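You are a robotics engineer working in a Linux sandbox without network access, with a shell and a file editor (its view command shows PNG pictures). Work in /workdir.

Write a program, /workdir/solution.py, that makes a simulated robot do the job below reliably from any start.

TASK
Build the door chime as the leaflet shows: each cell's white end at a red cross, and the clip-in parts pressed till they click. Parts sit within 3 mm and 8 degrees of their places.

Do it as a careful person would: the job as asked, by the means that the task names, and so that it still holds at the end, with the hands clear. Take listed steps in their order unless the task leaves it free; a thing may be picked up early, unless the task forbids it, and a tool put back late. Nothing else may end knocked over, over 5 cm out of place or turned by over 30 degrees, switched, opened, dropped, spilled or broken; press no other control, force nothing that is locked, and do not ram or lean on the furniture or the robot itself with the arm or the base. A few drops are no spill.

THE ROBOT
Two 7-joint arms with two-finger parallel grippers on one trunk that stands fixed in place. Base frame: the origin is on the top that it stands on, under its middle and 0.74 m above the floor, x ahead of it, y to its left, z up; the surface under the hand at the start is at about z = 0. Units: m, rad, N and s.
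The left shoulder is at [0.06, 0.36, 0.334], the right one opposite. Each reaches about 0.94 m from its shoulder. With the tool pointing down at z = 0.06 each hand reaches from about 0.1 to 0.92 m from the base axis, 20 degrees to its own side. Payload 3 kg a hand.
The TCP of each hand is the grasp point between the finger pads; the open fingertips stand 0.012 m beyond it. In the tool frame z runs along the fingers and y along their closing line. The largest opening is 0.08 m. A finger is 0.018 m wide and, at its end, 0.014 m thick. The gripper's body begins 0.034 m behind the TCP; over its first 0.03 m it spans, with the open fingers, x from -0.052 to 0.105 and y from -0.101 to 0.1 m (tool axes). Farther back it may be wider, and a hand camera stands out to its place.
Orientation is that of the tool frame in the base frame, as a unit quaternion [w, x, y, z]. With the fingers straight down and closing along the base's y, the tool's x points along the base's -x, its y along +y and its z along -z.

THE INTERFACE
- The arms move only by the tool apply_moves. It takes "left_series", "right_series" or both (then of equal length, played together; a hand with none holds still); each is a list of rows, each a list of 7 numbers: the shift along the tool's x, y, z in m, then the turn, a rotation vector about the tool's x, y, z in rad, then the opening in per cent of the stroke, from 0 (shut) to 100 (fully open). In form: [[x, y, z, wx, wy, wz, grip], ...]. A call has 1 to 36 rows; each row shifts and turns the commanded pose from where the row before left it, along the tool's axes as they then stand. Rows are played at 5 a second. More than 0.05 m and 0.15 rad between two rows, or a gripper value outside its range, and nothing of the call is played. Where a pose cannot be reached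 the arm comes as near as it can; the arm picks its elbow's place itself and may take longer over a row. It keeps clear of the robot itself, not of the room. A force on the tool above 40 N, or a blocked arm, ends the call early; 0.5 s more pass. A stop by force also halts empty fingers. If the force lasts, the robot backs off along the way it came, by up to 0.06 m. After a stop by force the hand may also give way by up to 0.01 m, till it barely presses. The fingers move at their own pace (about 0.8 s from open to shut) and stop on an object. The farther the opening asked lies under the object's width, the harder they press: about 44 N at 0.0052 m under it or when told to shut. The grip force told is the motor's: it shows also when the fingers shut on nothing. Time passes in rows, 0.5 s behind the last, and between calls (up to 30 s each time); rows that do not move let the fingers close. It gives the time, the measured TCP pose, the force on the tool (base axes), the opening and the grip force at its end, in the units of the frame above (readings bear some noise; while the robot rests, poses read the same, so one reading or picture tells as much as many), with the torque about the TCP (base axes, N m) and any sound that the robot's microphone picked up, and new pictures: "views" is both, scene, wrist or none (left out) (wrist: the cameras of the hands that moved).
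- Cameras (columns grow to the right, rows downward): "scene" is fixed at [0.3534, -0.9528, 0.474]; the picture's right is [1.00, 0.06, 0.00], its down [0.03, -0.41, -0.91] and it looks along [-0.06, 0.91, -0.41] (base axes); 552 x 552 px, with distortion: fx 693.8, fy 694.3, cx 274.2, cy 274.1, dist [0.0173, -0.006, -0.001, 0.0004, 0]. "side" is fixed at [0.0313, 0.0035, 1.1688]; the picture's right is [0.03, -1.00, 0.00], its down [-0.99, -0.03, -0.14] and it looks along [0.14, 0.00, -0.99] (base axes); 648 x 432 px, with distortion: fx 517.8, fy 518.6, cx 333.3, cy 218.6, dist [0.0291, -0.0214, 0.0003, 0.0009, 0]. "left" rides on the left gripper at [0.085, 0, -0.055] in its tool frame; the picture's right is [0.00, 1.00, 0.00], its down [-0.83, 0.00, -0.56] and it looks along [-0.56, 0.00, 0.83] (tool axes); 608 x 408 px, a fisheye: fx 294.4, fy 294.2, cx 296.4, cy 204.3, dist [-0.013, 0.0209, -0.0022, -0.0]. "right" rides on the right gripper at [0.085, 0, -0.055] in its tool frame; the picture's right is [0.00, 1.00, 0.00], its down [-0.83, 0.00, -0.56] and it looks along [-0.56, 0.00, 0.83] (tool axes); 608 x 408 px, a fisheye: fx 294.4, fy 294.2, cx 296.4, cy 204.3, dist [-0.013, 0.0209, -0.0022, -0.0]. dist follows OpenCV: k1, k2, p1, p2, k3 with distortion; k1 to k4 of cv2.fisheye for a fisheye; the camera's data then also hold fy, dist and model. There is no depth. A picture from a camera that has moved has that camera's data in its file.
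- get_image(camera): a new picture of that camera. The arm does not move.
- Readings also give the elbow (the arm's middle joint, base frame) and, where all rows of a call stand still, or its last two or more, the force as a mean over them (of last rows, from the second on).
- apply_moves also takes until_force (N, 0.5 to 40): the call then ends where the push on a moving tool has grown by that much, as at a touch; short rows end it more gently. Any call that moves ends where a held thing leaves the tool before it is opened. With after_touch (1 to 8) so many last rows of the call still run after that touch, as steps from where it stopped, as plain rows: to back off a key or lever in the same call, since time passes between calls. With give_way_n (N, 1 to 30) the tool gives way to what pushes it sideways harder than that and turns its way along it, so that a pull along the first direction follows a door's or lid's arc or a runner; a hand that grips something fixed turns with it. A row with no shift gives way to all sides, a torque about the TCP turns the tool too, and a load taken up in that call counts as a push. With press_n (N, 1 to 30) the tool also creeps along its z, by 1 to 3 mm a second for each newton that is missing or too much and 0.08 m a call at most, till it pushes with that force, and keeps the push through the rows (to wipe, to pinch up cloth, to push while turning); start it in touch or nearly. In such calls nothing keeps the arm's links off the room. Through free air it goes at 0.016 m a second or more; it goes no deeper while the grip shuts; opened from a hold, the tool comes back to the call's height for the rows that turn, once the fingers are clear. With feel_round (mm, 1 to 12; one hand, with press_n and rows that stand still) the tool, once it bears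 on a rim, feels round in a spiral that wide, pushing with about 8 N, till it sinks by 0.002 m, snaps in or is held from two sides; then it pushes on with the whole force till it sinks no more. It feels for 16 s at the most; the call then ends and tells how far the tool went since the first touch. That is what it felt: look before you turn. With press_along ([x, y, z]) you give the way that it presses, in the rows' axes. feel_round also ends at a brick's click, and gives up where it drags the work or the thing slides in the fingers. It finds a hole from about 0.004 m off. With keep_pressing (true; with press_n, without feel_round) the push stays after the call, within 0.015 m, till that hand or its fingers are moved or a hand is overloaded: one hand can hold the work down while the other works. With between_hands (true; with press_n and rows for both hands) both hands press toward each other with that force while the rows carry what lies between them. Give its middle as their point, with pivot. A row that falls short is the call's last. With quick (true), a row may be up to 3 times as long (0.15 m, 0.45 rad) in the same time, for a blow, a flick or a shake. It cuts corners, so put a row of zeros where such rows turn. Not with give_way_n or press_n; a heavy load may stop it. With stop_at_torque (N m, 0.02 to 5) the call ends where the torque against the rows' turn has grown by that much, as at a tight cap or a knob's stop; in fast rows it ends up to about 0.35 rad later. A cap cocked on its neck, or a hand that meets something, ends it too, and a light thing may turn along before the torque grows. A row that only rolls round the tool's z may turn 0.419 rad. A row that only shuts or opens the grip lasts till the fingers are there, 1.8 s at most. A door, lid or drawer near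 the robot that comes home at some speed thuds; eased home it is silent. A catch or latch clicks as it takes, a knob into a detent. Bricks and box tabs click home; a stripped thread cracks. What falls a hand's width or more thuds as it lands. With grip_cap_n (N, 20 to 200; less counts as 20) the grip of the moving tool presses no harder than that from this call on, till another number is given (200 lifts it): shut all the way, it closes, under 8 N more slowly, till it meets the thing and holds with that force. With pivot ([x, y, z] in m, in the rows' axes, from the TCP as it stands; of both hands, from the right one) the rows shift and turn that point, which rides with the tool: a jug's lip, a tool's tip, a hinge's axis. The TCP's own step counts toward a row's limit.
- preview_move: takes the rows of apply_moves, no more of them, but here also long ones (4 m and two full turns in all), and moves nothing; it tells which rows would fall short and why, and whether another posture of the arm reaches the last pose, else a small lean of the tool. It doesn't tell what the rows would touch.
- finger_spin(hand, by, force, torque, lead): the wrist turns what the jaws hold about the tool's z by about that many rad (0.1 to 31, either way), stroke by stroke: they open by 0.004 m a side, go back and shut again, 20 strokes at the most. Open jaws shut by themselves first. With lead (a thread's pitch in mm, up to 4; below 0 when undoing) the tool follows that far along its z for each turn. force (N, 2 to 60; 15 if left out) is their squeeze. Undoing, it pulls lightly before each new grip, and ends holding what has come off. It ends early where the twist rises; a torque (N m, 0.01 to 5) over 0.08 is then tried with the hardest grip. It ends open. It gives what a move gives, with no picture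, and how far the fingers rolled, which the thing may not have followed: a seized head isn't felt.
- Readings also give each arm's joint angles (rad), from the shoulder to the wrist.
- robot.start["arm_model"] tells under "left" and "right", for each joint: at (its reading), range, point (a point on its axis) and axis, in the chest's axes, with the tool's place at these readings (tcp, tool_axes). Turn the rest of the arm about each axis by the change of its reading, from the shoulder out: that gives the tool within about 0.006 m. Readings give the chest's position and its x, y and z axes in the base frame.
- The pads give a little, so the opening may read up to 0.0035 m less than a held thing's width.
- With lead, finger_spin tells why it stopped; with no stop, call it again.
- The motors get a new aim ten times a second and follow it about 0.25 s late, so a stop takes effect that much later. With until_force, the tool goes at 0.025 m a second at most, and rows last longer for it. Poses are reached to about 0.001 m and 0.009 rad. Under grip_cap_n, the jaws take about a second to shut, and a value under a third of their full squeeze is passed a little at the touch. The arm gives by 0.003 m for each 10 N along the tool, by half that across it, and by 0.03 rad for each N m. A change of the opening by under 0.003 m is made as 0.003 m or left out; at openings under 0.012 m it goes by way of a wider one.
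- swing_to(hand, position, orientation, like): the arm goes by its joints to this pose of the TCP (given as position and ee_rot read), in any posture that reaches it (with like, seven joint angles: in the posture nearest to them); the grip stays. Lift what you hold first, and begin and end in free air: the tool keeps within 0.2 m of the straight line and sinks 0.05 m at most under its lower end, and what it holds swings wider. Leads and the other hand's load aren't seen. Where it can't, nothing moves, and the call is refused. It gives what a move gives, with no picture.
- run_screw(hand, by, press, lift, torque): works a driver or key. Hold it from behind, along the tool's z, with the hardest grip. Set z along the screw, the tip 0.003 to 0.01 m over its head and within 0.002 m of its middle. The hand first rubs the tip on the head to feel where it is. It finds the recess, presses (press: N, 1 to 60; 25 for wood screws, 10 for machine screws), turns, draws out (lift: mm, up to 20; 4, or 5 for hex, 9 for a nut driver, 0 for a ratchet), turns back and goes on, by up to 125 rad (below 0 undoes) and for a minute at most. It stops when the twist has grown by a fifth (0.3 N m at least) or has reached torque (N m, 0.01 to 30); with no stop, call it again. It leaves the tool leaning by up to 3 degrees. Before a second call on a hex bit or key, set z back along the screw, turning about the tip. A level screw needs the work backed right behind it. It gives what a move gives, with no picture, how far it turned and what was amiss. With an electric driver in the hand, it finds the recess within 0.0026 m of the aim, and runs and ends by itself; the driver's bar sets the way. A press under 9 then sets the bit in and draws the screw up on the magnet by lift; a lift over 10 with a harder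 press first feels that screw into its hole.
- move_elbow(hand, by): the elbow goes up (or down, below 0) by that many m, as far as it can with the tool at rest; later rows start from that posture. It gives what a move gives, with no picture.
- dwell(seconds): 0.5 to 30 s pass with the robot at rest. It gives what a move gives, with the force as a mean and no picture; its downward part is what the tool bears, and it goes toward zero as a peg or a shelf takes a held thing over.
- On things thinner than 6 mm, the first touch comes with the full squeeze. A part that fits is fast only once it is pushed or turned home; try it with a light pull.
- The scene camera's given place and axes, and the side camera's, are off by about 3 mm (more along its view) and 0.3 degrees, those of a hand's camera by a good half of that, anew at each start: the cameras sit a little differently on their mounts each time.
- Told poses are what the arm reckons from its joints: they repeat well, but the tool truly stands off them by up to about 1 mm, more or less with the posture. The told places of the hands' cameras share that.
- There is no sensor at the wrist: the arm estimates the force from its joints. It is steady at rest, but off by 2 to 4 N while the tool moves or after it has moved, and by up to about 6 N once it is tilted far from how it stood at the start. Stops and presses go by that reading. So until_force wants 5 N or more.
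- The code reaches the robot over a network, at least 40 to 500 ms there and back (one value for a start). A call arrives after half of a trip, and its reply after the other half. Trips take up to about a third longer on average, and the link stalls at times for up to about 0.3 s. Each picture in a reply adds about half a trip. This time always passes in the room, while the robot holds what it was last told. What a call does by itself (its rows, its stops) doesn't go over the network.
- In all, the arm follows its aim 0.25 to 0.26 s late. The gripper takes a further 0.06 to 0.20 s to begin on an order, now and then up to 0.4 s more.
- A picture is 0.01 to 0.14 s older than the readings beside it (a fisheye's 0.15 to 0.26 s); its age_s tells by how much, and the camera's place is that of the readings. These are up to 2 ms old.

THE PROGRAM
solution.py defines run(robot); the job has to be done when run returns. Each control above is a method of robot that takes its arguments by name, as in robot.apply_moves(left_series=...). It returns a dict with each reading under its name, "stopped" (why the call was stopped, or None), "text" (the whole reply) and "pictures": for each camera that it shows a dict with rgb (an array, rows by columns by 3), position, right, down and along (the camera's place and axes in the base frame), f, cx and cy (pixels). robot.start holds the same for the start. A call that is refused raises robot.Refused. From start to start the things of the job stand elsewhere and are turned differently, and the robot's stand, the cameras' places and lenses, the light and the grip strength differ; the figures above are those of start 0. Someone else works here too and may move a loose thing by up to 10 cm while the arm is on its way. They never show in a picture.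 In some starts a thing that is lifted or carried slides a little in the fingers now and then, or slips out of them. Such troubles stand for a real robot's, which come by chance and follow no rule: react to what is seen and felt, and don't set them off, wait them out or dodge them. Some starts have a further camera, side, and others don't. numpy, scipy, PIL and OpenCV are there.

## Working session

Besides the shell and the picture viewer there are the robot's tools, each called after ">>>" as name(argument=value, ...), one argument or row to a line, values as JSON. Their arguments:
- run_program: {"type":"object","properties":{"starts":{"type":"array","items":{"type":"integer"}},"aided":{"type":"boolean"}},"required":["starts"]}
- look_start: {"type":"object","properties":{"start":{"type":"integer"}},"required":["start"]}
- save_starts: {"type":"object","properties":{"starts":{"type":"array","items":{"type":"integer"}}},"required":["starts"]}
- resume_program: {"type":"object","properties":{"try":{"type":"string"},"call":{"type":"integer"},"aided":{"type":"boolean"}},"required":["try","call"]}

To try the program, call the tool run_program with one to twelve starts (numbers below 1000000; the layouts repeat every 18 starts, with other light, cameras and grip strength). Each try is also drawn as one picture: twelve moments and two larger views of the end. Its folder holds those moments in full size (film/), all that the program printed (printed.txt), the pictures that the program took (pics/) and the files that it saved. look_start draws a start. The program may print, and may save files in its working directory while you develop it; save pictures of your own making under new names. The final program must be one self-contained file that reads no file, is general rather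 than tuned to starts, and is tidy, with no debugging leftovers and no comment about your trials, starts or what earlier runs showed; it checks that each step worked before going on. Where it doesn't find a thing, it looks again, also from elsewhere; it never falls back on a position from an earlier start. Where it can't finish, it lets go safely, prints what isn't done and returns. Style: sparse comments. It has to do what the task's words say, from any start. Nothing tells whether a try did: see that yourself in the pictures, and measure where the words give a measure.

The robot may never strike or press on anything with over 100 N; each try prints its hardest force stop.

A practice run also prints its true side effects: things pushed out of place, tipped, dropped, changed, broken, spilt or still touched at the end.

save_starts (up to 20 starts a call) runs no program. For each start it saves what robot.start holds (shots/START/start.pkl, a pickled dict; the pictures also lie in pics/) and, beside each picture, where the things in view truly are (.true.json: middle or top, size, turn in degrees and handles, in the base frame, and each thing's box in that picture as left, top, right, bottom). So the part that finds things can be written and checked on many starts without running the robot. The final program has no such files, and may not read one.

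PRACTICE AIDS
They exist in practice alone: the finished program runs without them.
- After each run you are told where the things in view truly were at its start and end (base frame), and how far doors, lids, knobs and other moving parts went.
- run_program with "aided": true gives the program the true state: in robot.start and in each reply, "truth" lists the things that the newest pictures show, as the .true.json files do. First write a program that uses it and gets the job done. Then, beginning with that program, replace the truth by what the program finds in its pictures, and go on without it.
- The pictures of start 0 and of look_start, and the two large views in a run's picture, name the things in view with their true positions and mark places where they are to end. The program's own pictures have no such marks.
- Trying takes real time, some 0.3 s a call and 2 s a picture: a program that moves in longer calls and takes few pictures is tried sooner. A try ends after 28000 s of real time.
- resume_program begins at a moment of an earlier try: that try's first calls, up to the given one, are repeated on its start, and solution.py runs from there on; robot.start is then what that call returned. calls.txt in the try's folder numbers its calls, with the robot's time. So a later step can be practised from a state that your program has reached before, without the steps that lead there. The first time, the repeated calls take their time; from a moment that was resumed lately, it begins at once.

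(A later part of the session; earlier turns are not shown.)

View /workdir/v/a.png

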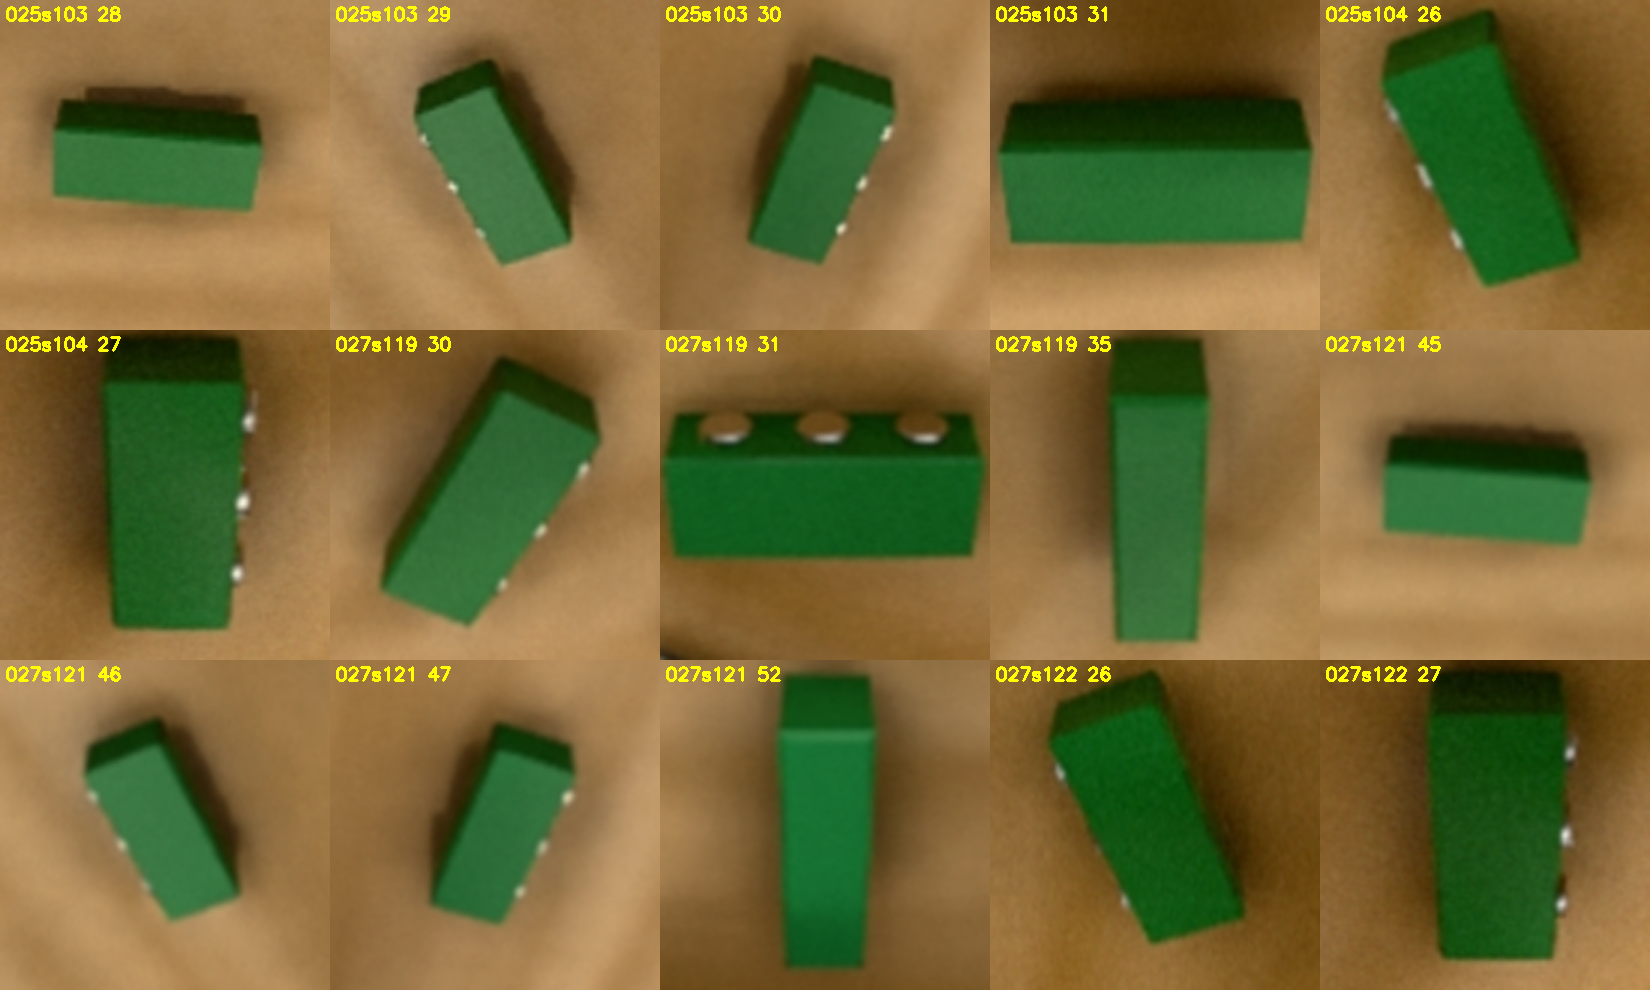

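```bash
cd /workdir && export OMP_NUM_THREADS=1 && cp -r src src_bak14 && python - <<'E'
from ed import sub
sub('c_wfind.py', '''class Sighting:
    """A fitted pose of a part. worth: colour evidence; quality: share of edges found; lead: its lead over other poses."""
''', '''def screws_agree(views, kind, pose, others):
    """Only its screws tell the terminal block's top from its underside: above 0 if the views bear the pose out, below 0 if not."""
    votes = int(kind is not TERMINAL)
    for view, side in itertools.product(views, (1, -1)) if kind is TERMINAL else ():
        points = apply(pose, np.linspace((0, -17, 10 + 10 * side), (0, 17, 10 + 10 * side), 35) * MM)
        sights, pixels = points - view.pose[:3, 3], view.project(points)
        distances = np.linalg.norm(sights, axis=1)
        facing = -side * unit(sights) @ pose[:3, 2] > np.maximum(1.6 * distances, 0.25)
        seen = facing & view.covers(pixels) & (view.render(unit(sights), others)[0] > distances)
        if seen.mean() > 0.6:
            red, green, _ = view.sample(pixels[seen]).T
            share = np.mean(green < 1.25 * red)
            note('share', side, share, float(np.mean(-side * unit(sights) @ pose[:3, 2])), distances.mean())
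            votes += side * (int(share > 0.35) - int(share < 0.1))
    return votes


class Sighting:
    """A fitted pose of a part. worth: colour evidence; quality: share of edges found; lead: its lead over other poses."""
''')
E
cat > ts.py <<'E'
from dev import *
import dev,re
out=[]
def note(*a): out.append(a)
S.note=note
bad={'025_start103','025_start104','027_start119','027_start121','027_start122'}
for d in sorted(glob.glob('runs/02[2-7]_start*')):
    if not os.path.exists(d+'/log.txt'): continue
    L=open(d+'/log.txt').read().split('\n'); cur=None; last=None; row=[]
    for l in L:
        m=re.search(r'\[v(\d+)\]',l)
        if m: last=int(m.group(1))
        m=re.search(r' move (.*?) (left|right) ',l)
        if m: cur=m.group(1)
        what='L' if ' locate ' in l and cur=='terminal block' else 'I' if 'inspect terminal block <' in l else None
        if what and os.path.exists(f'{d}/v{last:03d}.pkl'):
            v=loadv(f'{d}/v{last:03d}.pkl')
            src=v if what=='L' else loadv(f'{d}/v{last+1:03d}.pkl') if os.path.exists(f'{d}/v{last+1:03d}.pkl') else v
            ids=[i for i,(n,p) in enumerate(src.d['loose']) if n=='terminal block']
            if not ids: continue
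            others=scene_of(src,ids[0]); pose=src.d['loose'][ids[0]][1]
            pose,q=fit([v],TERMINAL.shape,pose,others,ON_TABLE,(8,4,2))
            out.clear(); r=screws_agree([v],TERMINAL,pose,others)
            row.append('%s%d up%s q%.1f %+d %s'%(what,last,'xyz'[np.abs(pose[2,:3]).argmax()],q,r,' '.join('(%+d %.2f c%.2f d%.2f)'%o[1:] for o in out)))
    if row: print(d[5:],'BAD' if d[5:] in bad else '   ',' | '.join(row))
E
python ts.py
```

```text
022_start54     I28 upx q1.0 +1 (-1 0.00 c0.53 d0.19) | L32 upx q0.8 +0  | L34 upx q0.9 +1 (+1 0.66 c0.87 d0.12) | L36 upz q1.0 +1 (+1 0.63 c0.77 d0.14)
022_start55     I40 upx q0.9 +0  | L41 upx q0.9 +0  | L43 upx q0.7 +1 (+1 0.66 c0.87 d0.12) | L45 upz q1.0 +1 (+1 0.60 c0.77 d0.14)
022_start56     I30 upx q1.0 +0  | I31 upx q1.0 +0  | I32 upx q1.0 +0  | L33 upx q1.0 +1 (-1 0.00 c0.32 d0.15) | L35 upx q0.8 +1 (+1 0.63 c0.87 d0.12) | L37 upz q1.0 +1 (+1 0.57 c0.78 d0.14)
022_start57     I28 upx q0.9 +0  | L29 upx q1.0 +1 (+1 0.63 c0.87 d0.12) | L31 upz q1.0 +1 (+1 0.60 c0.78 d0.14)
022_start59     I70 upx q0.9 +1 (+1 0.54 c0.38 d0.16) | L71 upx q0.9 +0  | L73 upx q0.9 +1 (+1 0.54 c0.86 d0.12) | L75 upz q1.0 +1 (+1 0.60 c0.78 d0.14)
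022_start61     I28 upx q0.7 +0  | L29 upx q0.8 +1 (+1 0.63 c0.56 d0.14) | L31 upx q0.9 +1 (+1 0.66 c0.87 d0.12) | L33 upz q1.0 +1 (+1 0.60 c0.77 d0.14)
022_start62     I29 upx q0.8 +1 (+1 0.49 c0.37 d0.15) | L30 upx q0.9 +1 (+1 0.54 c0.56 d0.14) | L32 upx q0.9 +1 (+1 0.54 c0.56 d0.14) | L34 upx q0.8 +1 (+1 0.60 c0.86 d0.12) | L36 upz q1.0 +1 (+1 0.60 c0.77 d0.13)
022_start65     I30 upx q1.0 +1 (-1 0.00 c0.50 d0.16) | I31 upx q1.0 +0  | I32 upx q0.9 +1 (+1 0.60 c0.49 d0.16) | L33 upx q0.9 +1 (+1 0.57 c0.55 d0.14) | L35 upx q1.0 +1 (+1 0.57 c0.86 d0.12) | L37 upz q1.0 +1 (+1 0.60 c0.79 d0.14)
022_start66     I29 upx q1.0 +1 (-1 0.00 c0.50 d0.15) | I30 upx q1.0 +0  | L31 upx q0.9 +1 (+1 0.54 c0.55 d0.14) | L33 upx q1.0 +1 (+1 0.60 c0.86 d0.12) | L35 upz q1.0 +1 (+1 0.60 c0.78 d0.14)
022_start68     I29 upx q0.9 +0  | L30 upx q1.0 +0  | L32 upx q1.0 -1 (+1 0.00 c0.85 d0.12) | L34 upz q1.0 -1 (+1 0.00 c0.78 d0.14)
022_start70     I39 upx q0.9 +1 (+1 0.49 c0.41 d0.16) | L40 upx q0.9 +1 (+1 0.54 c0.55 d0.14) | L42 upx q0.9 +1 (+1 0.57 c0.86 d0.12) | L44 upz q1.0 +1 (+1 0.60 c0.79 d0.14)
022_start71     I31 upx q1.0 +0  | L32 upx q0.9 +1 (+1 0.54 c0.55 d0.13) | L34 upx q0.9 +1 (+1 0.66 c0.85 d0.11) | L36 upz q1.0 +1 (+1 0.57 c0.78 d0.13) | I39 upx q1.0 +0  | I40 upx q1.0 +1 (-1 0.00 c0.46 d0.15) | I41 upx q1.0 +1 (-1 0.00 c0.38 d0.15) | L42 upx q1.0 +1 (+1 0.60 c0.85 d0.11) | L44 upz q1.0 +1 (+1 0.57 c0.78 d0.13) | I49 upz q1.0 +1 (+1 0.60 c0.79 d0.15) | L50 upz q0.0 +1 (+1 1.00 c0.78 d0.13) | I52 upz q1.0 +1 (+1 0.60 c0.81 d0.15) | L53 upz q0.9 +1 (+1 0.57 c0.78 d0.13)
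023_start59     I81 upx q0.9 +1 (+1 0.51 c0.38 d0.16) | L82 upx q0.9 +0  | L84 upx q1.0 +1 (+1 0.57 c0.86 d0.12) | L86 upz q1.0 +1 (+1 0.57 c0.78 d0.14) | I89 upz q0.9 +1 (+1 0.54 c0.81 d0.15) | L90 upz q1.0 +1 (+1 0.57 c0.78 d0.14)
023_start70     I47 upx q0.9 +1 (+1 0.49 c0.41 d0.16) | L48 upx q0.9 +1 (+1 0.54 c0.55 d0.14) | L50 upx q0.8 +1 (+1 0.60 c0.86 d0.12) | L52 upz q1.0 +1 (+1 0.57 c0.78 d0.14) | I57 upz q1.0 +1 (+1 0.57 c0.81 d0.16) | L58 upz q1.0 +1 (+1 0.60 c0.78 d0.14)
023_start72     I28 upx q1.0 +1 (-1 0.00 c0.52 d0.20) | L29 upx q1.0 +0  | L31 upx q1.0 +1 (+1 0.63 c0.86 d0.12) | L33 upz q1.0 +1 (+1 0.57 c0.78 d0.14)
023_start73     I58 upx q1.0 +0  | I59 upx q1.0 +0  | I60 upx q0.9 +0  | L61 upx q0.9 +0  | L63 upx q0.5 +1 (+1 0.66 c0.86 d0.11) | I65 upx q0.9 +1 (+1 0.63 c0.52 d0.16) | L66 upx q0.7 +1 (+1 0.60 c0.88 d0.12) | L68 upz q1.0 +1 (+1 0.63 c0.79 d0.14)
023_start74     I30 upx q1.0 +0  | I31 upx q1.0 +0  | I32 upx q0.9 +0  | L33 upx q1.0 -1 (+1 0.00 c0.32 d0.15) | L35 upx q1.0 -1 (+1 0.00 c0.86 d0.12) | L37 upz q0.8 -1 (+1 0.00 c0.79 d0.14)
023_start76     I35 upx q1.0 +0  | I36 upx q0.9 +0  | L37 upx q1.0 +1 (+1 0.54 c0.86 d0.12) | L39 upz q1.0 +1 (+1 0.60 c0.78 d0.14)
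023_start78     I28 upx q1.0 +1 (-1 0.00 c0.50 d0.16) | I29 upx q0.9 +0  | I30 upx q1.0 +0  | L31 upx q0.9 +0  | L33 upx q0.8 +1 (+1 0.66 c0.86 d0.12) | L35 upz q1.0 +1 (+1 0.60 c0.78 d0.14)
023_start81     I26 upx q1.0 +0  | L27 upx q1.0 +0  | L29 upx q0.9 +1 (+1 0.63 c0.86 d0.12) | L31 upz q1.0 +1 (+1 0.60 c0.78 d0.14)
023_start82     I30 upx q1.0 +0  | I31 upx q1.0 +0  | I32 upx q1.0 +0  | L33 upx q1.0 +1 (-1 0.00 c0.32 d0.15) | L35 upx q0.8 +1 (+1 0.66 c0.86 d0.11) | L37 upz q1.0 +1 (+1 0.63 c0.77 d0.13)
023_start85     I28 upx q0.9 +0  | I29 upx q0.8 +0  | I30 upx q0.8 +0  | L31 upx q0.9 +1 (+1 0.54 c0.57 d0.14) | L33 upx q1.0 +1 (+1 0.60 c0.86 d0.12) | L35 upz q1.0 +1 (+1 0.57 c0.77 d0.14)
023_start87     I31 upx q0.9 +0  | L32 upx q0.8 +0  | L34 upx q0.8 +1 (+1 0.57 c0.85 d0.12) | I36 upx q1.0 +1 (-1 0.00 c0.40 d0.16) | I37 upx q1.0 +1 (-1 0.00 c0.47 d0.16) | I38 upx q0.8 +1 (+1 0.57 c0.47 d0.16) | L39 upx q0.9 +1 (+1 0.57 c0.54 d0.14) | L41 upx q0.8 +1 (+1 0.60 c0.85 d0.12) | L43 upz q1.0 +1 (+1 0.60 c0.79 d0.14)
023_start89     I31 upx q1.0 +0  | L32 upx q0.9 +1 (+1 0.54 c0.54 d0.13) | L34 upx q0.8 +1 (+1 0.63 c0.85 d0.11) | L36 upz q0.9 +1 (+1 0.57 c0.79 d0.13) | I41 upz q1.0 +1 (+1 0.57 c0.80 d0.15) | L42 upz q1.0 +1 (+1 0.57 c0.78 d0.13)
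025_start102     I48 upx q0.9 +1 (+1 0.49 c0.53 d0.15) | L49 upx q0.9 +1 (+1 0.54 c0.56 d0.13) | L51 upx q1.0 +1 (+1 0.54 c0.86 d0.12) | L53 upz q0.9 +1 (+1 0.57 c0.77 d0.13) | I56 upz q1.0 +1 (+1 0.57 c0.80 d0.15) | L57 upz q0.0 +1 (+1 1.00 c0.77 d0.13) | I59 upz q1.0 +1 (+1 0.57 c0.80 d0.15) | L60 upz q1.0 +1 (+1 0.57 c0.77 d0.13)
025_start103 BAD I28 upx q1.0 +1 (-1 0.00 c0.51 d0.21) | I29 upx q0.8 +0  | I30 upx q0.9 +0  | L31 upx q0.9 -1 (+1 0.00 c0.55 d0.14) | L33 upx q0.8 -1 (+1 0.00 c0.86 d0.12) | L35 upz q0.9 -1 (+1 0.00 c0.79 d0.14)
025_start104 BAD I26 upx q0.9 +0  | L27 upx q0.9 +0  | L29 upx q1.0 -1 (+1 0.00 c0.85 d0.12) | L31 upz q0.9 -1 (+1 0.00 c0.77 d0.14)
025_start105     I30 upx q1.0 +0  | L31 upx q0.8 +1 (+1 0.54 c0.55 d0.14) | L33 upx q1.0 +1 (+1 0.63 c0.86 d0.12) | L35 upz q1.0 +1 (+1 0.60 c0.78 d0.14)
025_start106     I37 upx q0.9 +1 (+1 0.60 c0.40 d0.15) | L38 upx q0.9 +1 (+1 0.57 c0.55 d0.14) | L40 upx q0.9 +1 (+1 0.63 c0.86 d0.12) | L42 upz q1.0 +1 (+1 0.57 c0.78 d0.13) | I47 upz q1.0 +1 (+1 0.60 c0.80 d0.15) | L48 upz q1.0 +1 (+1 0.57 c0.78 d0.13)
025_start107     I30 upx q0.9 +0  | L31 upx q0.9 +1 (+1 0.57 c0.56 d0.14) | L33 upx q0.9 +1 (+1 0.63 c0.87 d0.12) | L35 upz q1.0 +1 (+1 0.60 c0.77 d0.14)
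025_start108     I28 upx q0.9 +1 (+1 0.66 c0.63 d0.19) | L29 upx q0.9 +0  | L31 upx q0.9 +1 (+1 0.63 c0.86 d0.12) | L33 upz q1.0 +1 (+1 0.60 c0.77 d0.13)
025_start109     I40 upx q1.0 +0  | I41 upx q1.0 +0  | I42 upx q1.0 +0  | L43 upx q0.9 +0  | L45 upx q0.8 +1 (+1 0.63 c0.86 d0.12) | L47 upz q1.0 +1 (+1 0.60 c0.79 d0.13)
025_start110     I31 upx q0.9 +1 (+1 0.66 c0.51 d0.20) | L32 upx q1.0 +1 (-1 0.00 c0.32 d0.15) | L34 upx q0.9 +1 (+1 0.63 c0.86 d0.12) | L36 upz q1.0 +1 (+1 0.60 c0.78 d0.13)
025_start111     I30 upx q1.0 +1 (-1 0.00 c0.39 d0.15) | I31 upx q1.0 +0  | I32 upx q0.8 +1 (+1 0.51 c0.31 d0.15) | L33 upx q1.0 +1 (+1 0.66 c0.87 d0.12) | L35 upz q1.0 +1 (+1 0.63 c0.78 d0.14)
025_start112     I26 upx q1.0 +1 (-1 0.00 c0.50 d0.20) | I27 upx q1.0 +0  | I28 upx q0.9 +1 (+1 0.60 c0.54 d0.20) | L29 upx q1.0 +1 (+1 0.63 c0.85 d0.11) | L31 upz q1.0 +1 (+1 0.57 c0.78 d0.13)
026_start102     I83 upx q1.0 +1 (-1 0.00 c0.47 d0.15) | I84 upx q1.0 +1 (-1 0.00 c0.41 d0.15) | I85 upx q0.9 +1 (+1 0.55 c0.27 d0.16)
027_start114     I28 upx q1.0 +0  | I29 upx q0.9 +1 (+1 0.60 c0.45 d0.16) | I30 upx q0.9 +0  | L31 upx q1.0 +0  | L33 upx q0.9 +1 (+1 0.66 c0.86 d0.12) | L35 upz q0.9 +1 (+1 0.60 c0.78 d0.14)
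027_start115     I33 upx q0.9 +0  | L34 upx q0.8 +1 (+1 0.54 c0.56 d0.14) | L36 upx q0.9 +1 (+1 0.63 c0.86 d0.12) | L38 upz q0.9 +1 (+1 0.60 c0.78 d0.14)
027_start116     I36 upx q0.8 +1 (+1 0.51 c0.38 d0.16) | L37 upx q0.9 +1 (+1 0.51 c0.55 d0.14) | L39 upx q1.0 +1 (+1 0.54 c0.86 d0.12) | L41 upz q0.9 +1 (+1 0.60 c0.78 d0.14)
027_start117     I32 upx q0.9 +0  | I33 upx q1.0 +0  | L34 upx q0.0 +0  | I36 upx q1.0 +0  | I37 upx q1.0 +0  | L38 upx q1.0 +0  | I40 upx q0.9 +0  | I41 upx q0.9 +1 (+1 0.60 c0.43 d0.15) | L42 upx q0.9 +1 (+1 0.60 c0.85 d0.12) | L44 upz q1.0 +1 (+1 0.57 c0.79 d0.13)
027_start118     I31 upx q1.0 +0  | I32 upx q1.0 +0  | I33 upx q0.9 +0  | L34 upx q1.0 +0  | L36 upx q0.8 +1 (+1 0.63 c0.85 d0.12) | L38 upz q1.0 +1 (+1 0.60 c0.79 d0.14)
027_start119 BAD I30 upx q1.0 +0  | L31 upx q0.9 -1 (-1 0.54 c0.54 d0.14) | L33 upx q1.0 -1 (+1 0.00 c0.86 d0.12) | L35 upz q0.9 -1 (+1 0.00 c0.78 d0.14)
027_start120     I30 upx q1.0 +1 (-1 0.00 c0.49 d0.15) | I31 upx q1.0 +0  | L32 upx q0.9 +1 (+1 0.51 c0.55 d0.14) | L34 upx q1.0 +1 (+1 0.60 c0.85 d0.12) | L36 upz q1.0 +1 (+1 0.57 c0.79 d0.13)
027_start121 BAD I45 upx q1.0 +1 (-1 0.00 c0.52 d0.21) | I46 upx q0.9 +0  | I47 upx q0.9 +0  | L48 upx q1.0 -1 (+1 0.00 c0.55 d0.14) | L50 upx q0.9 -1 (+1 0.00 c0.86 d0.12) | L52 upz q1.0 -1 (+1 0.00 c0.78 d0.14)
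027_start122 BAD I26 upx q0.9 +0  | L27 upx q0.9 +0  | L29 upx q1.0 -1 (+1 0.00 c0.86 d0.11) | L31 upz q0.9 -1 (+1 0.00 c0.77 d0.14)
027_start123     I30 upx q0.9 +0  | L31 upx q0.9 +1 (+1 0.54 c0.55 d0.14) | L33 upx q1.0 +1 (+1 0.57 c0.86 d0.12) | L35 upz q1.0 +1 (+1 0.57 c0.78 d0.14)
027_start124     I31 upx q0.9 +1 (+1 0.51 c0.40 d0.15) | L32 upx q0.8 +1 (+1 0.54 c0.56 d0.13) | L34 upx q1.0 +1 (+1 0.60 c0.85 d0.11) | L36 upz q1.0 +1 (+1 0.57 c0.77 d0.13)
027_start125     I30 upx q0.9 +0  | L31 upx q0.9 +1 (+1 0.57 c0.55 d0.14) | L33 upx q1.0 +1 (+1 0.63 c0.86 d0.12) | L35 upz q1.0 +1 (+1 0.57 c0.78 d0.14)
```

```bash
cd /workdir && cat src/c_xchart.py | sed -n 95,228p; cat src/g_grips.py
```

```text
    wood, _ = bare(views, chart.points)
    pale = averaged(*gather(views, [view.paints() == WHITE for view in views], chart.points))

    def foot(wood, pale):
        sides = sum(chart.over(wood, about(9, 219 * side), (1, 30)) - chart.over(wood, about(9, 201 * side), (1, 30)) for side in (1, -1))
        return chart.over(pale - wood, about(209), (1, 15)) + chart.over(wood, about(209), (-15, -1)) + sides / 4
    score, pose = chart.search([wood, pale], foot, np.arange(-120, -60))
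    return pose if score > 1.3 else None


def find_clutter(chart, strange):
    """A box around each patch of strange cells, somewhat higher than it is wide."""
    boxes = []
    count, labels = cv2.connectedComponents(chart.morph(strange, cv2.MORPH_OPEN, 0.016).astype(np.uint8))
    for label in range(1, count):
        middle, size, angle = cv2.minAreaRect(chart.points[labels == label][:, :2].astype(np.float32))
        half = np.array(size) / 2 + 4 * MM
        boxes.append(Boxes.around([((*-half, 0), (*half, min(3 * half.min(), 0.15)))], frame((*middle, 0), yawed(angle * DEG))))
    return boxes


def under_top(kind):
    """A bar's pose in the frame of its upper edge."""
    return frame(-2 * kind.centre)


def find_line(views, images, kind, chart, yaws, scene, allowed, pattern):
    """The best score of a pattern along a bar's length, and where that is. pattern(values, along) scores each cell."""
    def scores(values, known):
        clear = chart.over(known, about(1), about(4 + 3 * chart.cell / MM)) > 0.99
        return pattern(values, lambda rise: chart.over((np.tanh(np.maximum(rise, 0)) - 0.25) * clear, about(kind.body[0] / MM), about(0.5)) / 0.75)
    values, shown = gather(views, images, chart.points, scene)
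    inside = np.linalg.norm(chart.offsets, axis=-1) < (chart.middle - 2) * chart.cell
    return chart.search([averaged(values, shown), shown.any(0) & allowed & inside], scores, yaws)


def find_top(views, kind, chart, yaws, scene, allowed):
    """Finds the upper edge of a standing bar in the chart's plane."""
    def ridge(glint, along):
        beside = np.maximum(*(chart.over(glint, about(0.5), about(1, (3 + 3 * chart.cell / MM) * side)) for side in (1, -1)))
        return along((chart.over(glint, about(0.5), about(1)) - beside) / 20)
    return find_line(views, [view.image @ GLINTS[kind] for view in views], kind, chart, yaws, scene, allowed, ridge)


def find_face(view, kind, chart, yaws, scene, allowed, side=0):
    """Finds the broad face of a bar in the chart's plane, or its border on one side."""
    def borders(sheen, along):
        band = 1 + 2.5 * chart.cell / MM
        fall = (chart.over(sheen, about(0.5), (-band, 0)) - chart.over(sheen, about(0.5), (0, band))) / 0.16
        if side:
            return along(side * fall)
        upper, lower, halves = along(fall), along(-fall), range(round(0.005 / chart.cell), round(0.017 / chart.cell))
        return np.max([np.minimum(np.roll(upper, -half, 1), np.roll(lower, half + odd, 1)) for half in halves for odd in (0, 1)], 0)
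    sheen = np.clip(np.log((np.maximum(view.image, 0) + 14) / (SHADES[WOOD, 0] + 14)) @ SHEENS[kind], -0.15, 0.7)
    sheen[cv2.dilate(np.uint8(view.paints() == MAT), np.ones((3, 3), np.uint8)) > 0] = 0
    return find_line([view], [sheen], kind, chart, yaws, scene, allowed, borders)


def sight_plane(camera, line):
    """The normal of the plane through a camera and a frame's x axis."""
    return unit(np.cross(line[:3, 0], line[:3, 3] - camera[:3, 3]))


def levelled_about(place, along):
    """The frame with that x axis whose y axis is level."""
    level = unit(np.cross(EZ, along))
    return frame(place, np.c_[along, level, np.cross(along, level)])


def crossed(views, lines):
    """The ends of a line from what the views make of it: where their planes of sight cross."""
    origins, lines = np.array([view.pose[:3, 3] for view in views]), np.array(lines)
    normals = np.array([sight_plane(view.pose, line) for view, line in zip(views, lines)])
    if np.linalg.norm(np.cross(normals, normals[0]), axis=1).max() < 0.3:
        return None
    ends = lines[:, :3, 3].mean(0) + np.outer((-0.08, 0.08), lines[:, :3, 0].mean(0))
    return ends + (np.sum(normals * origins, 1) - ends @ normals.T) @ normals @ np.linalg.inv(normals.T @ normals + 0.003 * np.eye(3))


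def spot_bar(view, kind, near, scene, allowed):
    """The score and the rough place and heading of what looks most like a bar that lies near a place."""
    chart, yaws = Chart(frame((*near[:2], 0.02)), 0.22, 1.5 * MM), np.arange(0, 180, 2)
    options = find_top([view], kind, chart, yaws, scene, allowed(chart.points)), find_face(view, kind, chart, yaws, scene, allowed(chart.points))
    return max(options, key=lambda option: option[0])


def measure_bar(views, kind, middle, scene, lying):
    """Measures a bar, from about that frame at its middle, by its face or by its upper edge; gives the score and its pose."""
    for turn, step, reach in ((12, 1, 0.045), (2, 0.25, 0.02)):
        chart, yaws = Chart(middle, 0.135, 0.6 * MM), np.arange(-turn, turn + 0.1, step)
        near, edges, scores = np.abs(chart.offsets[..., 1]) < reach + 0.012 * lying, [], []
        for side in (1, -1) if lying else (0,):
            found = [(view, *(find_face(view, kind, chart, yaws, scene, near, side) if lying else find_top([view], kind, chart, yaws, scene, near)))
                     for view in views]
            found = [option for option in found if option[1] > 0.25]
            edges.append(crossed([view for view, _, _ in found], [line for _, _, line in found]) if found else None)
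            scores += [score for _, score, _ in found]
        if any(edge is None for edge in edges):
            return 0.0, None
        ends = np.mean(edges, 0)
        middle = levelled_about(ends.mean(0), unit(ends[1] - ends[0]))
    if not lying:
        return np.mean(scores), middle @ under_top(kind)
    _, wide, high = (edges[0] - edges[1]).mean(0) @ middle[:3, :3]
    pose = middle @ frame(axes=rot(np.arctan(-wide / high) * EX)) @ frame(-kind.centre)
    return np.mean(scores) * (0.02 < np.hypot(wide, high) < 0.032), pose


def face_up(kind, pose):
    """The same bar's pose with its y and z axes pointing up rather than down."""
    for axis in (1, 2):
        if pose[2, axis] < 0:
            pose = pose @ frame(kind.centre, rot(np.pi * np.eye(3)[3 - axis])) @ frame(-kind.centre)
    return pose


def flattened(kind, pose):
    """A bar's pose once it is rolled flat about its length."""
    return levelled_about(apply(pose, kind.centre), pose[:3, 0]) @ frame(axes=rot(np.pi / 2 * EX)) @ frame(-kind.centre)


def bar_pose(views, kind, middle, scene):
    """The pose of a bar that lies or stands about that frame at its middle, or None."""
    score, pose = max((measure_bar(views, kind, middle, scene, lying) for lying in (True, False)), key=lambda option: option[0])
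    note('   measured', score, pose is not None and (apply(pose, kind.centre), pose[2, 0] / DEG, pose[2, 2]))
    if score < 0.57:
        return None
    if pose[2, 2] < 0.3:
        pose = flattened(kind, pose)
        fitted, quality = fit(views, kind.shape, pose, scene, (8 * MM, 6 * MM, 8 * MM, FIXED, 0.2, 0.2), axes=pose[:3, :3])
        pose = fitted if quality > 0.4 else pose
    if apply(pose, kind.shape.corners)[:, 2].max() < 7 * MM:
        return kind.resting(EY, np.arctan2(pose[1, 0], pose[0, 0]), apply(pose, kind.centre))
    return face_up(kind, pose)


# ---------------------------------------------------------------- ways to hold a part

AXES = [sign * axis for axis in np.eye(3) for sign in (1, -1)]
PAD = np.stack(np.meshgrid(np.linspace(-8, 8, 7), 0, np.linspace(-4, 11.5, 11)), -1).reshape(-1, 3) * MM
SKEWS = sorted(itertools.product((0, 20, -20, -28, 35, -35, 44, 52), (0, 15, -15, 30, -30, 37, -37), (0, 9, -9, 18, -18)),
               key=lambda skew: np.abs(skew) @ (0.3, 1, 2.5))


def squared(kind, pose, across):
    """What becomes of the tool's pose in a part's frame when the pads shut and turn the part square to themselves."""
    squaring = Rotation.align_vectors([across], [pose[:3, 1]])[0].as_matrix()
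    offset = squaring @ (pose[:3, 3] - kind.centre)
    return frame(kind.centre + offset - across * (offset @ across), squaring @ pose[:3, :3])


def span(kind, across, axes):
    """The opening at which pads that stand askew to a part first meet it."""
    x, y, z = np.abs(across @ axes)
    return 2 * kind.body @ np.abs(across) / y + 0.018 * x + 0.008 * z


class Grip:
    """A pose of the tool in a part's frame, the part's axis between the pads, its width there, and how far to open for it."""

    def __init__(self, kind, pose, across, opening):
        self.pose, self.across, self.shut = pose, across, squared(kind, pose, across)
        self.width, self.span, self.opening = 2 * kind.body @ np.abs(across), span(kind, across, pose[:3, :3]), min(opening, 0.08)
        self.least = max(self.width - 4 * MM, 0.5 * MM)


def up_axis(pose):
    return max(AXES, key=lambda axis: pose[2, :3] @ axis)


def tool_axes(closing, back):
    return np.c_[np.cross(back, closing), closing, -back]


def best_hold(kind, across, axes, ups, play):
    """The grip with these tool axes that has the most pad on the part and keeps the hand off the table under each up axis."""
    half, slant, width = kind.body @ np.abs(across), across @ axes[:, 1], span(kind, across, axes)
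    steps = np.stack(np.meshgrid(np.arange(-14, 15, 1.5), 0, np.arange(-30, 5)), -1).reshape(-1, 3) * MM @ axes.T
    steps -= np.outer((steps + 0.008 * axes[:, 2]) @ across / slant, axes[:, 1])
    hand = hand_boxes(min(width + play, 0.08))
    for up in ups:
        steps = steps[(kind.centre + steps) @ up + hand.lowest(axes.T @ up).min() > (kind.shape.corners @ up).min() + 1.8 * MM]
    pads = steps[:, None] + PAD @ axes.T
    faces = np.array([pads + ((side * half - pads @ across) / slant)[..., None] * axes[:, 1] for side in (1, -1)])
    overlap = np.all(np.abs(faces) <= kind.body + 1e-6, (0, 3)).mean(1)
    own = Boxes.around(kind.shape.bounds)
    for index in np.argsort(4 * np.linalg.norm(steps, axis=1) - overlap):
        if overlap[index] < 0.2 or width > 0.074:
            break
        pose = frame(kind.centre + steps[index], axes)
        if hand_boxes(width + 6 * MM).carried(pose[None]).gaps(own).min() > 1.4 * MM:
            return Grip(kind, pose, across, width + play)
    return None


@functools.cache
def turning_grips(kind, up, new_up):
    """Grips that pick a part up with one axis up and put it down with another; the tool leans between the two."""
    up, new_up = np.array(up), np.array(new_up)
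    grips = [best_hold(kind, across, tool_axes(across, np.cos(lean) * up + np.sin(lean) * new_up), (up, new_up), 0.012)
             for lean in np.radians([35, 55, 45]) for across in AXES if abs(up @ new_up) + abs(across @ up) + abs(across @ new_up) < 0.5]
    grips = [grip for grip in grips if grip]
    return turning_grips(kind.foot, tuple(up), tuple(new_up)) if kind.foot and not grips else grips


@functools.cache
def shifting_grips(kind, up, skew):
    """Grips that only move a part; skew: the tool's lean, and how far it is turned and tipped against the part's sides."""
    up, (lean, turn, tip) = np.array(up), np.radians(skew)
    grips = [best_hold(kind, across, rot(turn * up) @ rot(tip * np.cross(across, up)) @ rot(lean * across) @ tool_axes(across, up), (up,), 0.009)
             for across in AXES if abs(across @ up) < 0.5]
    return [grip for grip in grips if grip]


def table_grips(kind, up, new_up):
    if up @ new_up < 0.5:
        return turning_grips(kind, tuple(up), tuple(new_up))
    return (grip for skew in SKEWS for grip in shifting_grips(kind, tuple(up), skew))


@functools.cache
def turns_needed(kind, up, limit=2):
    """How many quarter turns stand a part up; 9 if there is no way."""
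    if up[2] > 0.5:
        return 0
    if limit == 0 or not any(rest @ twin[:3, :3] @ up > 0.5 for rest in kind.rests for twin in kind.twins):
        return 9
    return min([1 + turns_needed(kind, tuple(axis), limit - 1) for axis in AXES if turning_grips(kind, up, tuple(axis))] + [9])


def edge_grips(kind, pose, asides, dips=(6 * MM,)):
    """Grips on the long edges of a bar that lies flat, aside from its middle; the fingertips dip past it, or down to the table."""
    for dip, opening, aside, across in itertools.product(dips, (0.04, 0.033), asides, (EZ, -EZ)):
        tips = frame(kind.centre, tool_axes(across, EY)) @ frame(aside * EX)
        depth = np.clip((pose @ tips)[2, 3] + MM, 2.5 * MM, dip)
        yield Grip(kind, tips @ frame((depth - FINGERTIP) * EZ), across, opening)


@functools.cache
def seat_grips(kind):
    """Grips from straight above for putting a part in. A bar is taken so that the camera sees its near end."""
    across, width = np.eye(3)[kind.seat_axis], 2 * kind.body[kind.seat_axis]
    asides = (0, 3 * MM, -3 * MM) if kind is MOUNT else (kind.body[0] - 0.075,) if kind in BARS else (0,)
    return [Grip(kind, frame(kind.seat_height * EZ, tool_axes(sign * across, EZ)) @ frame(aside * EX), sign * across, width + 0.012)
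            for aside in asides for sign in (1, -1)]
```

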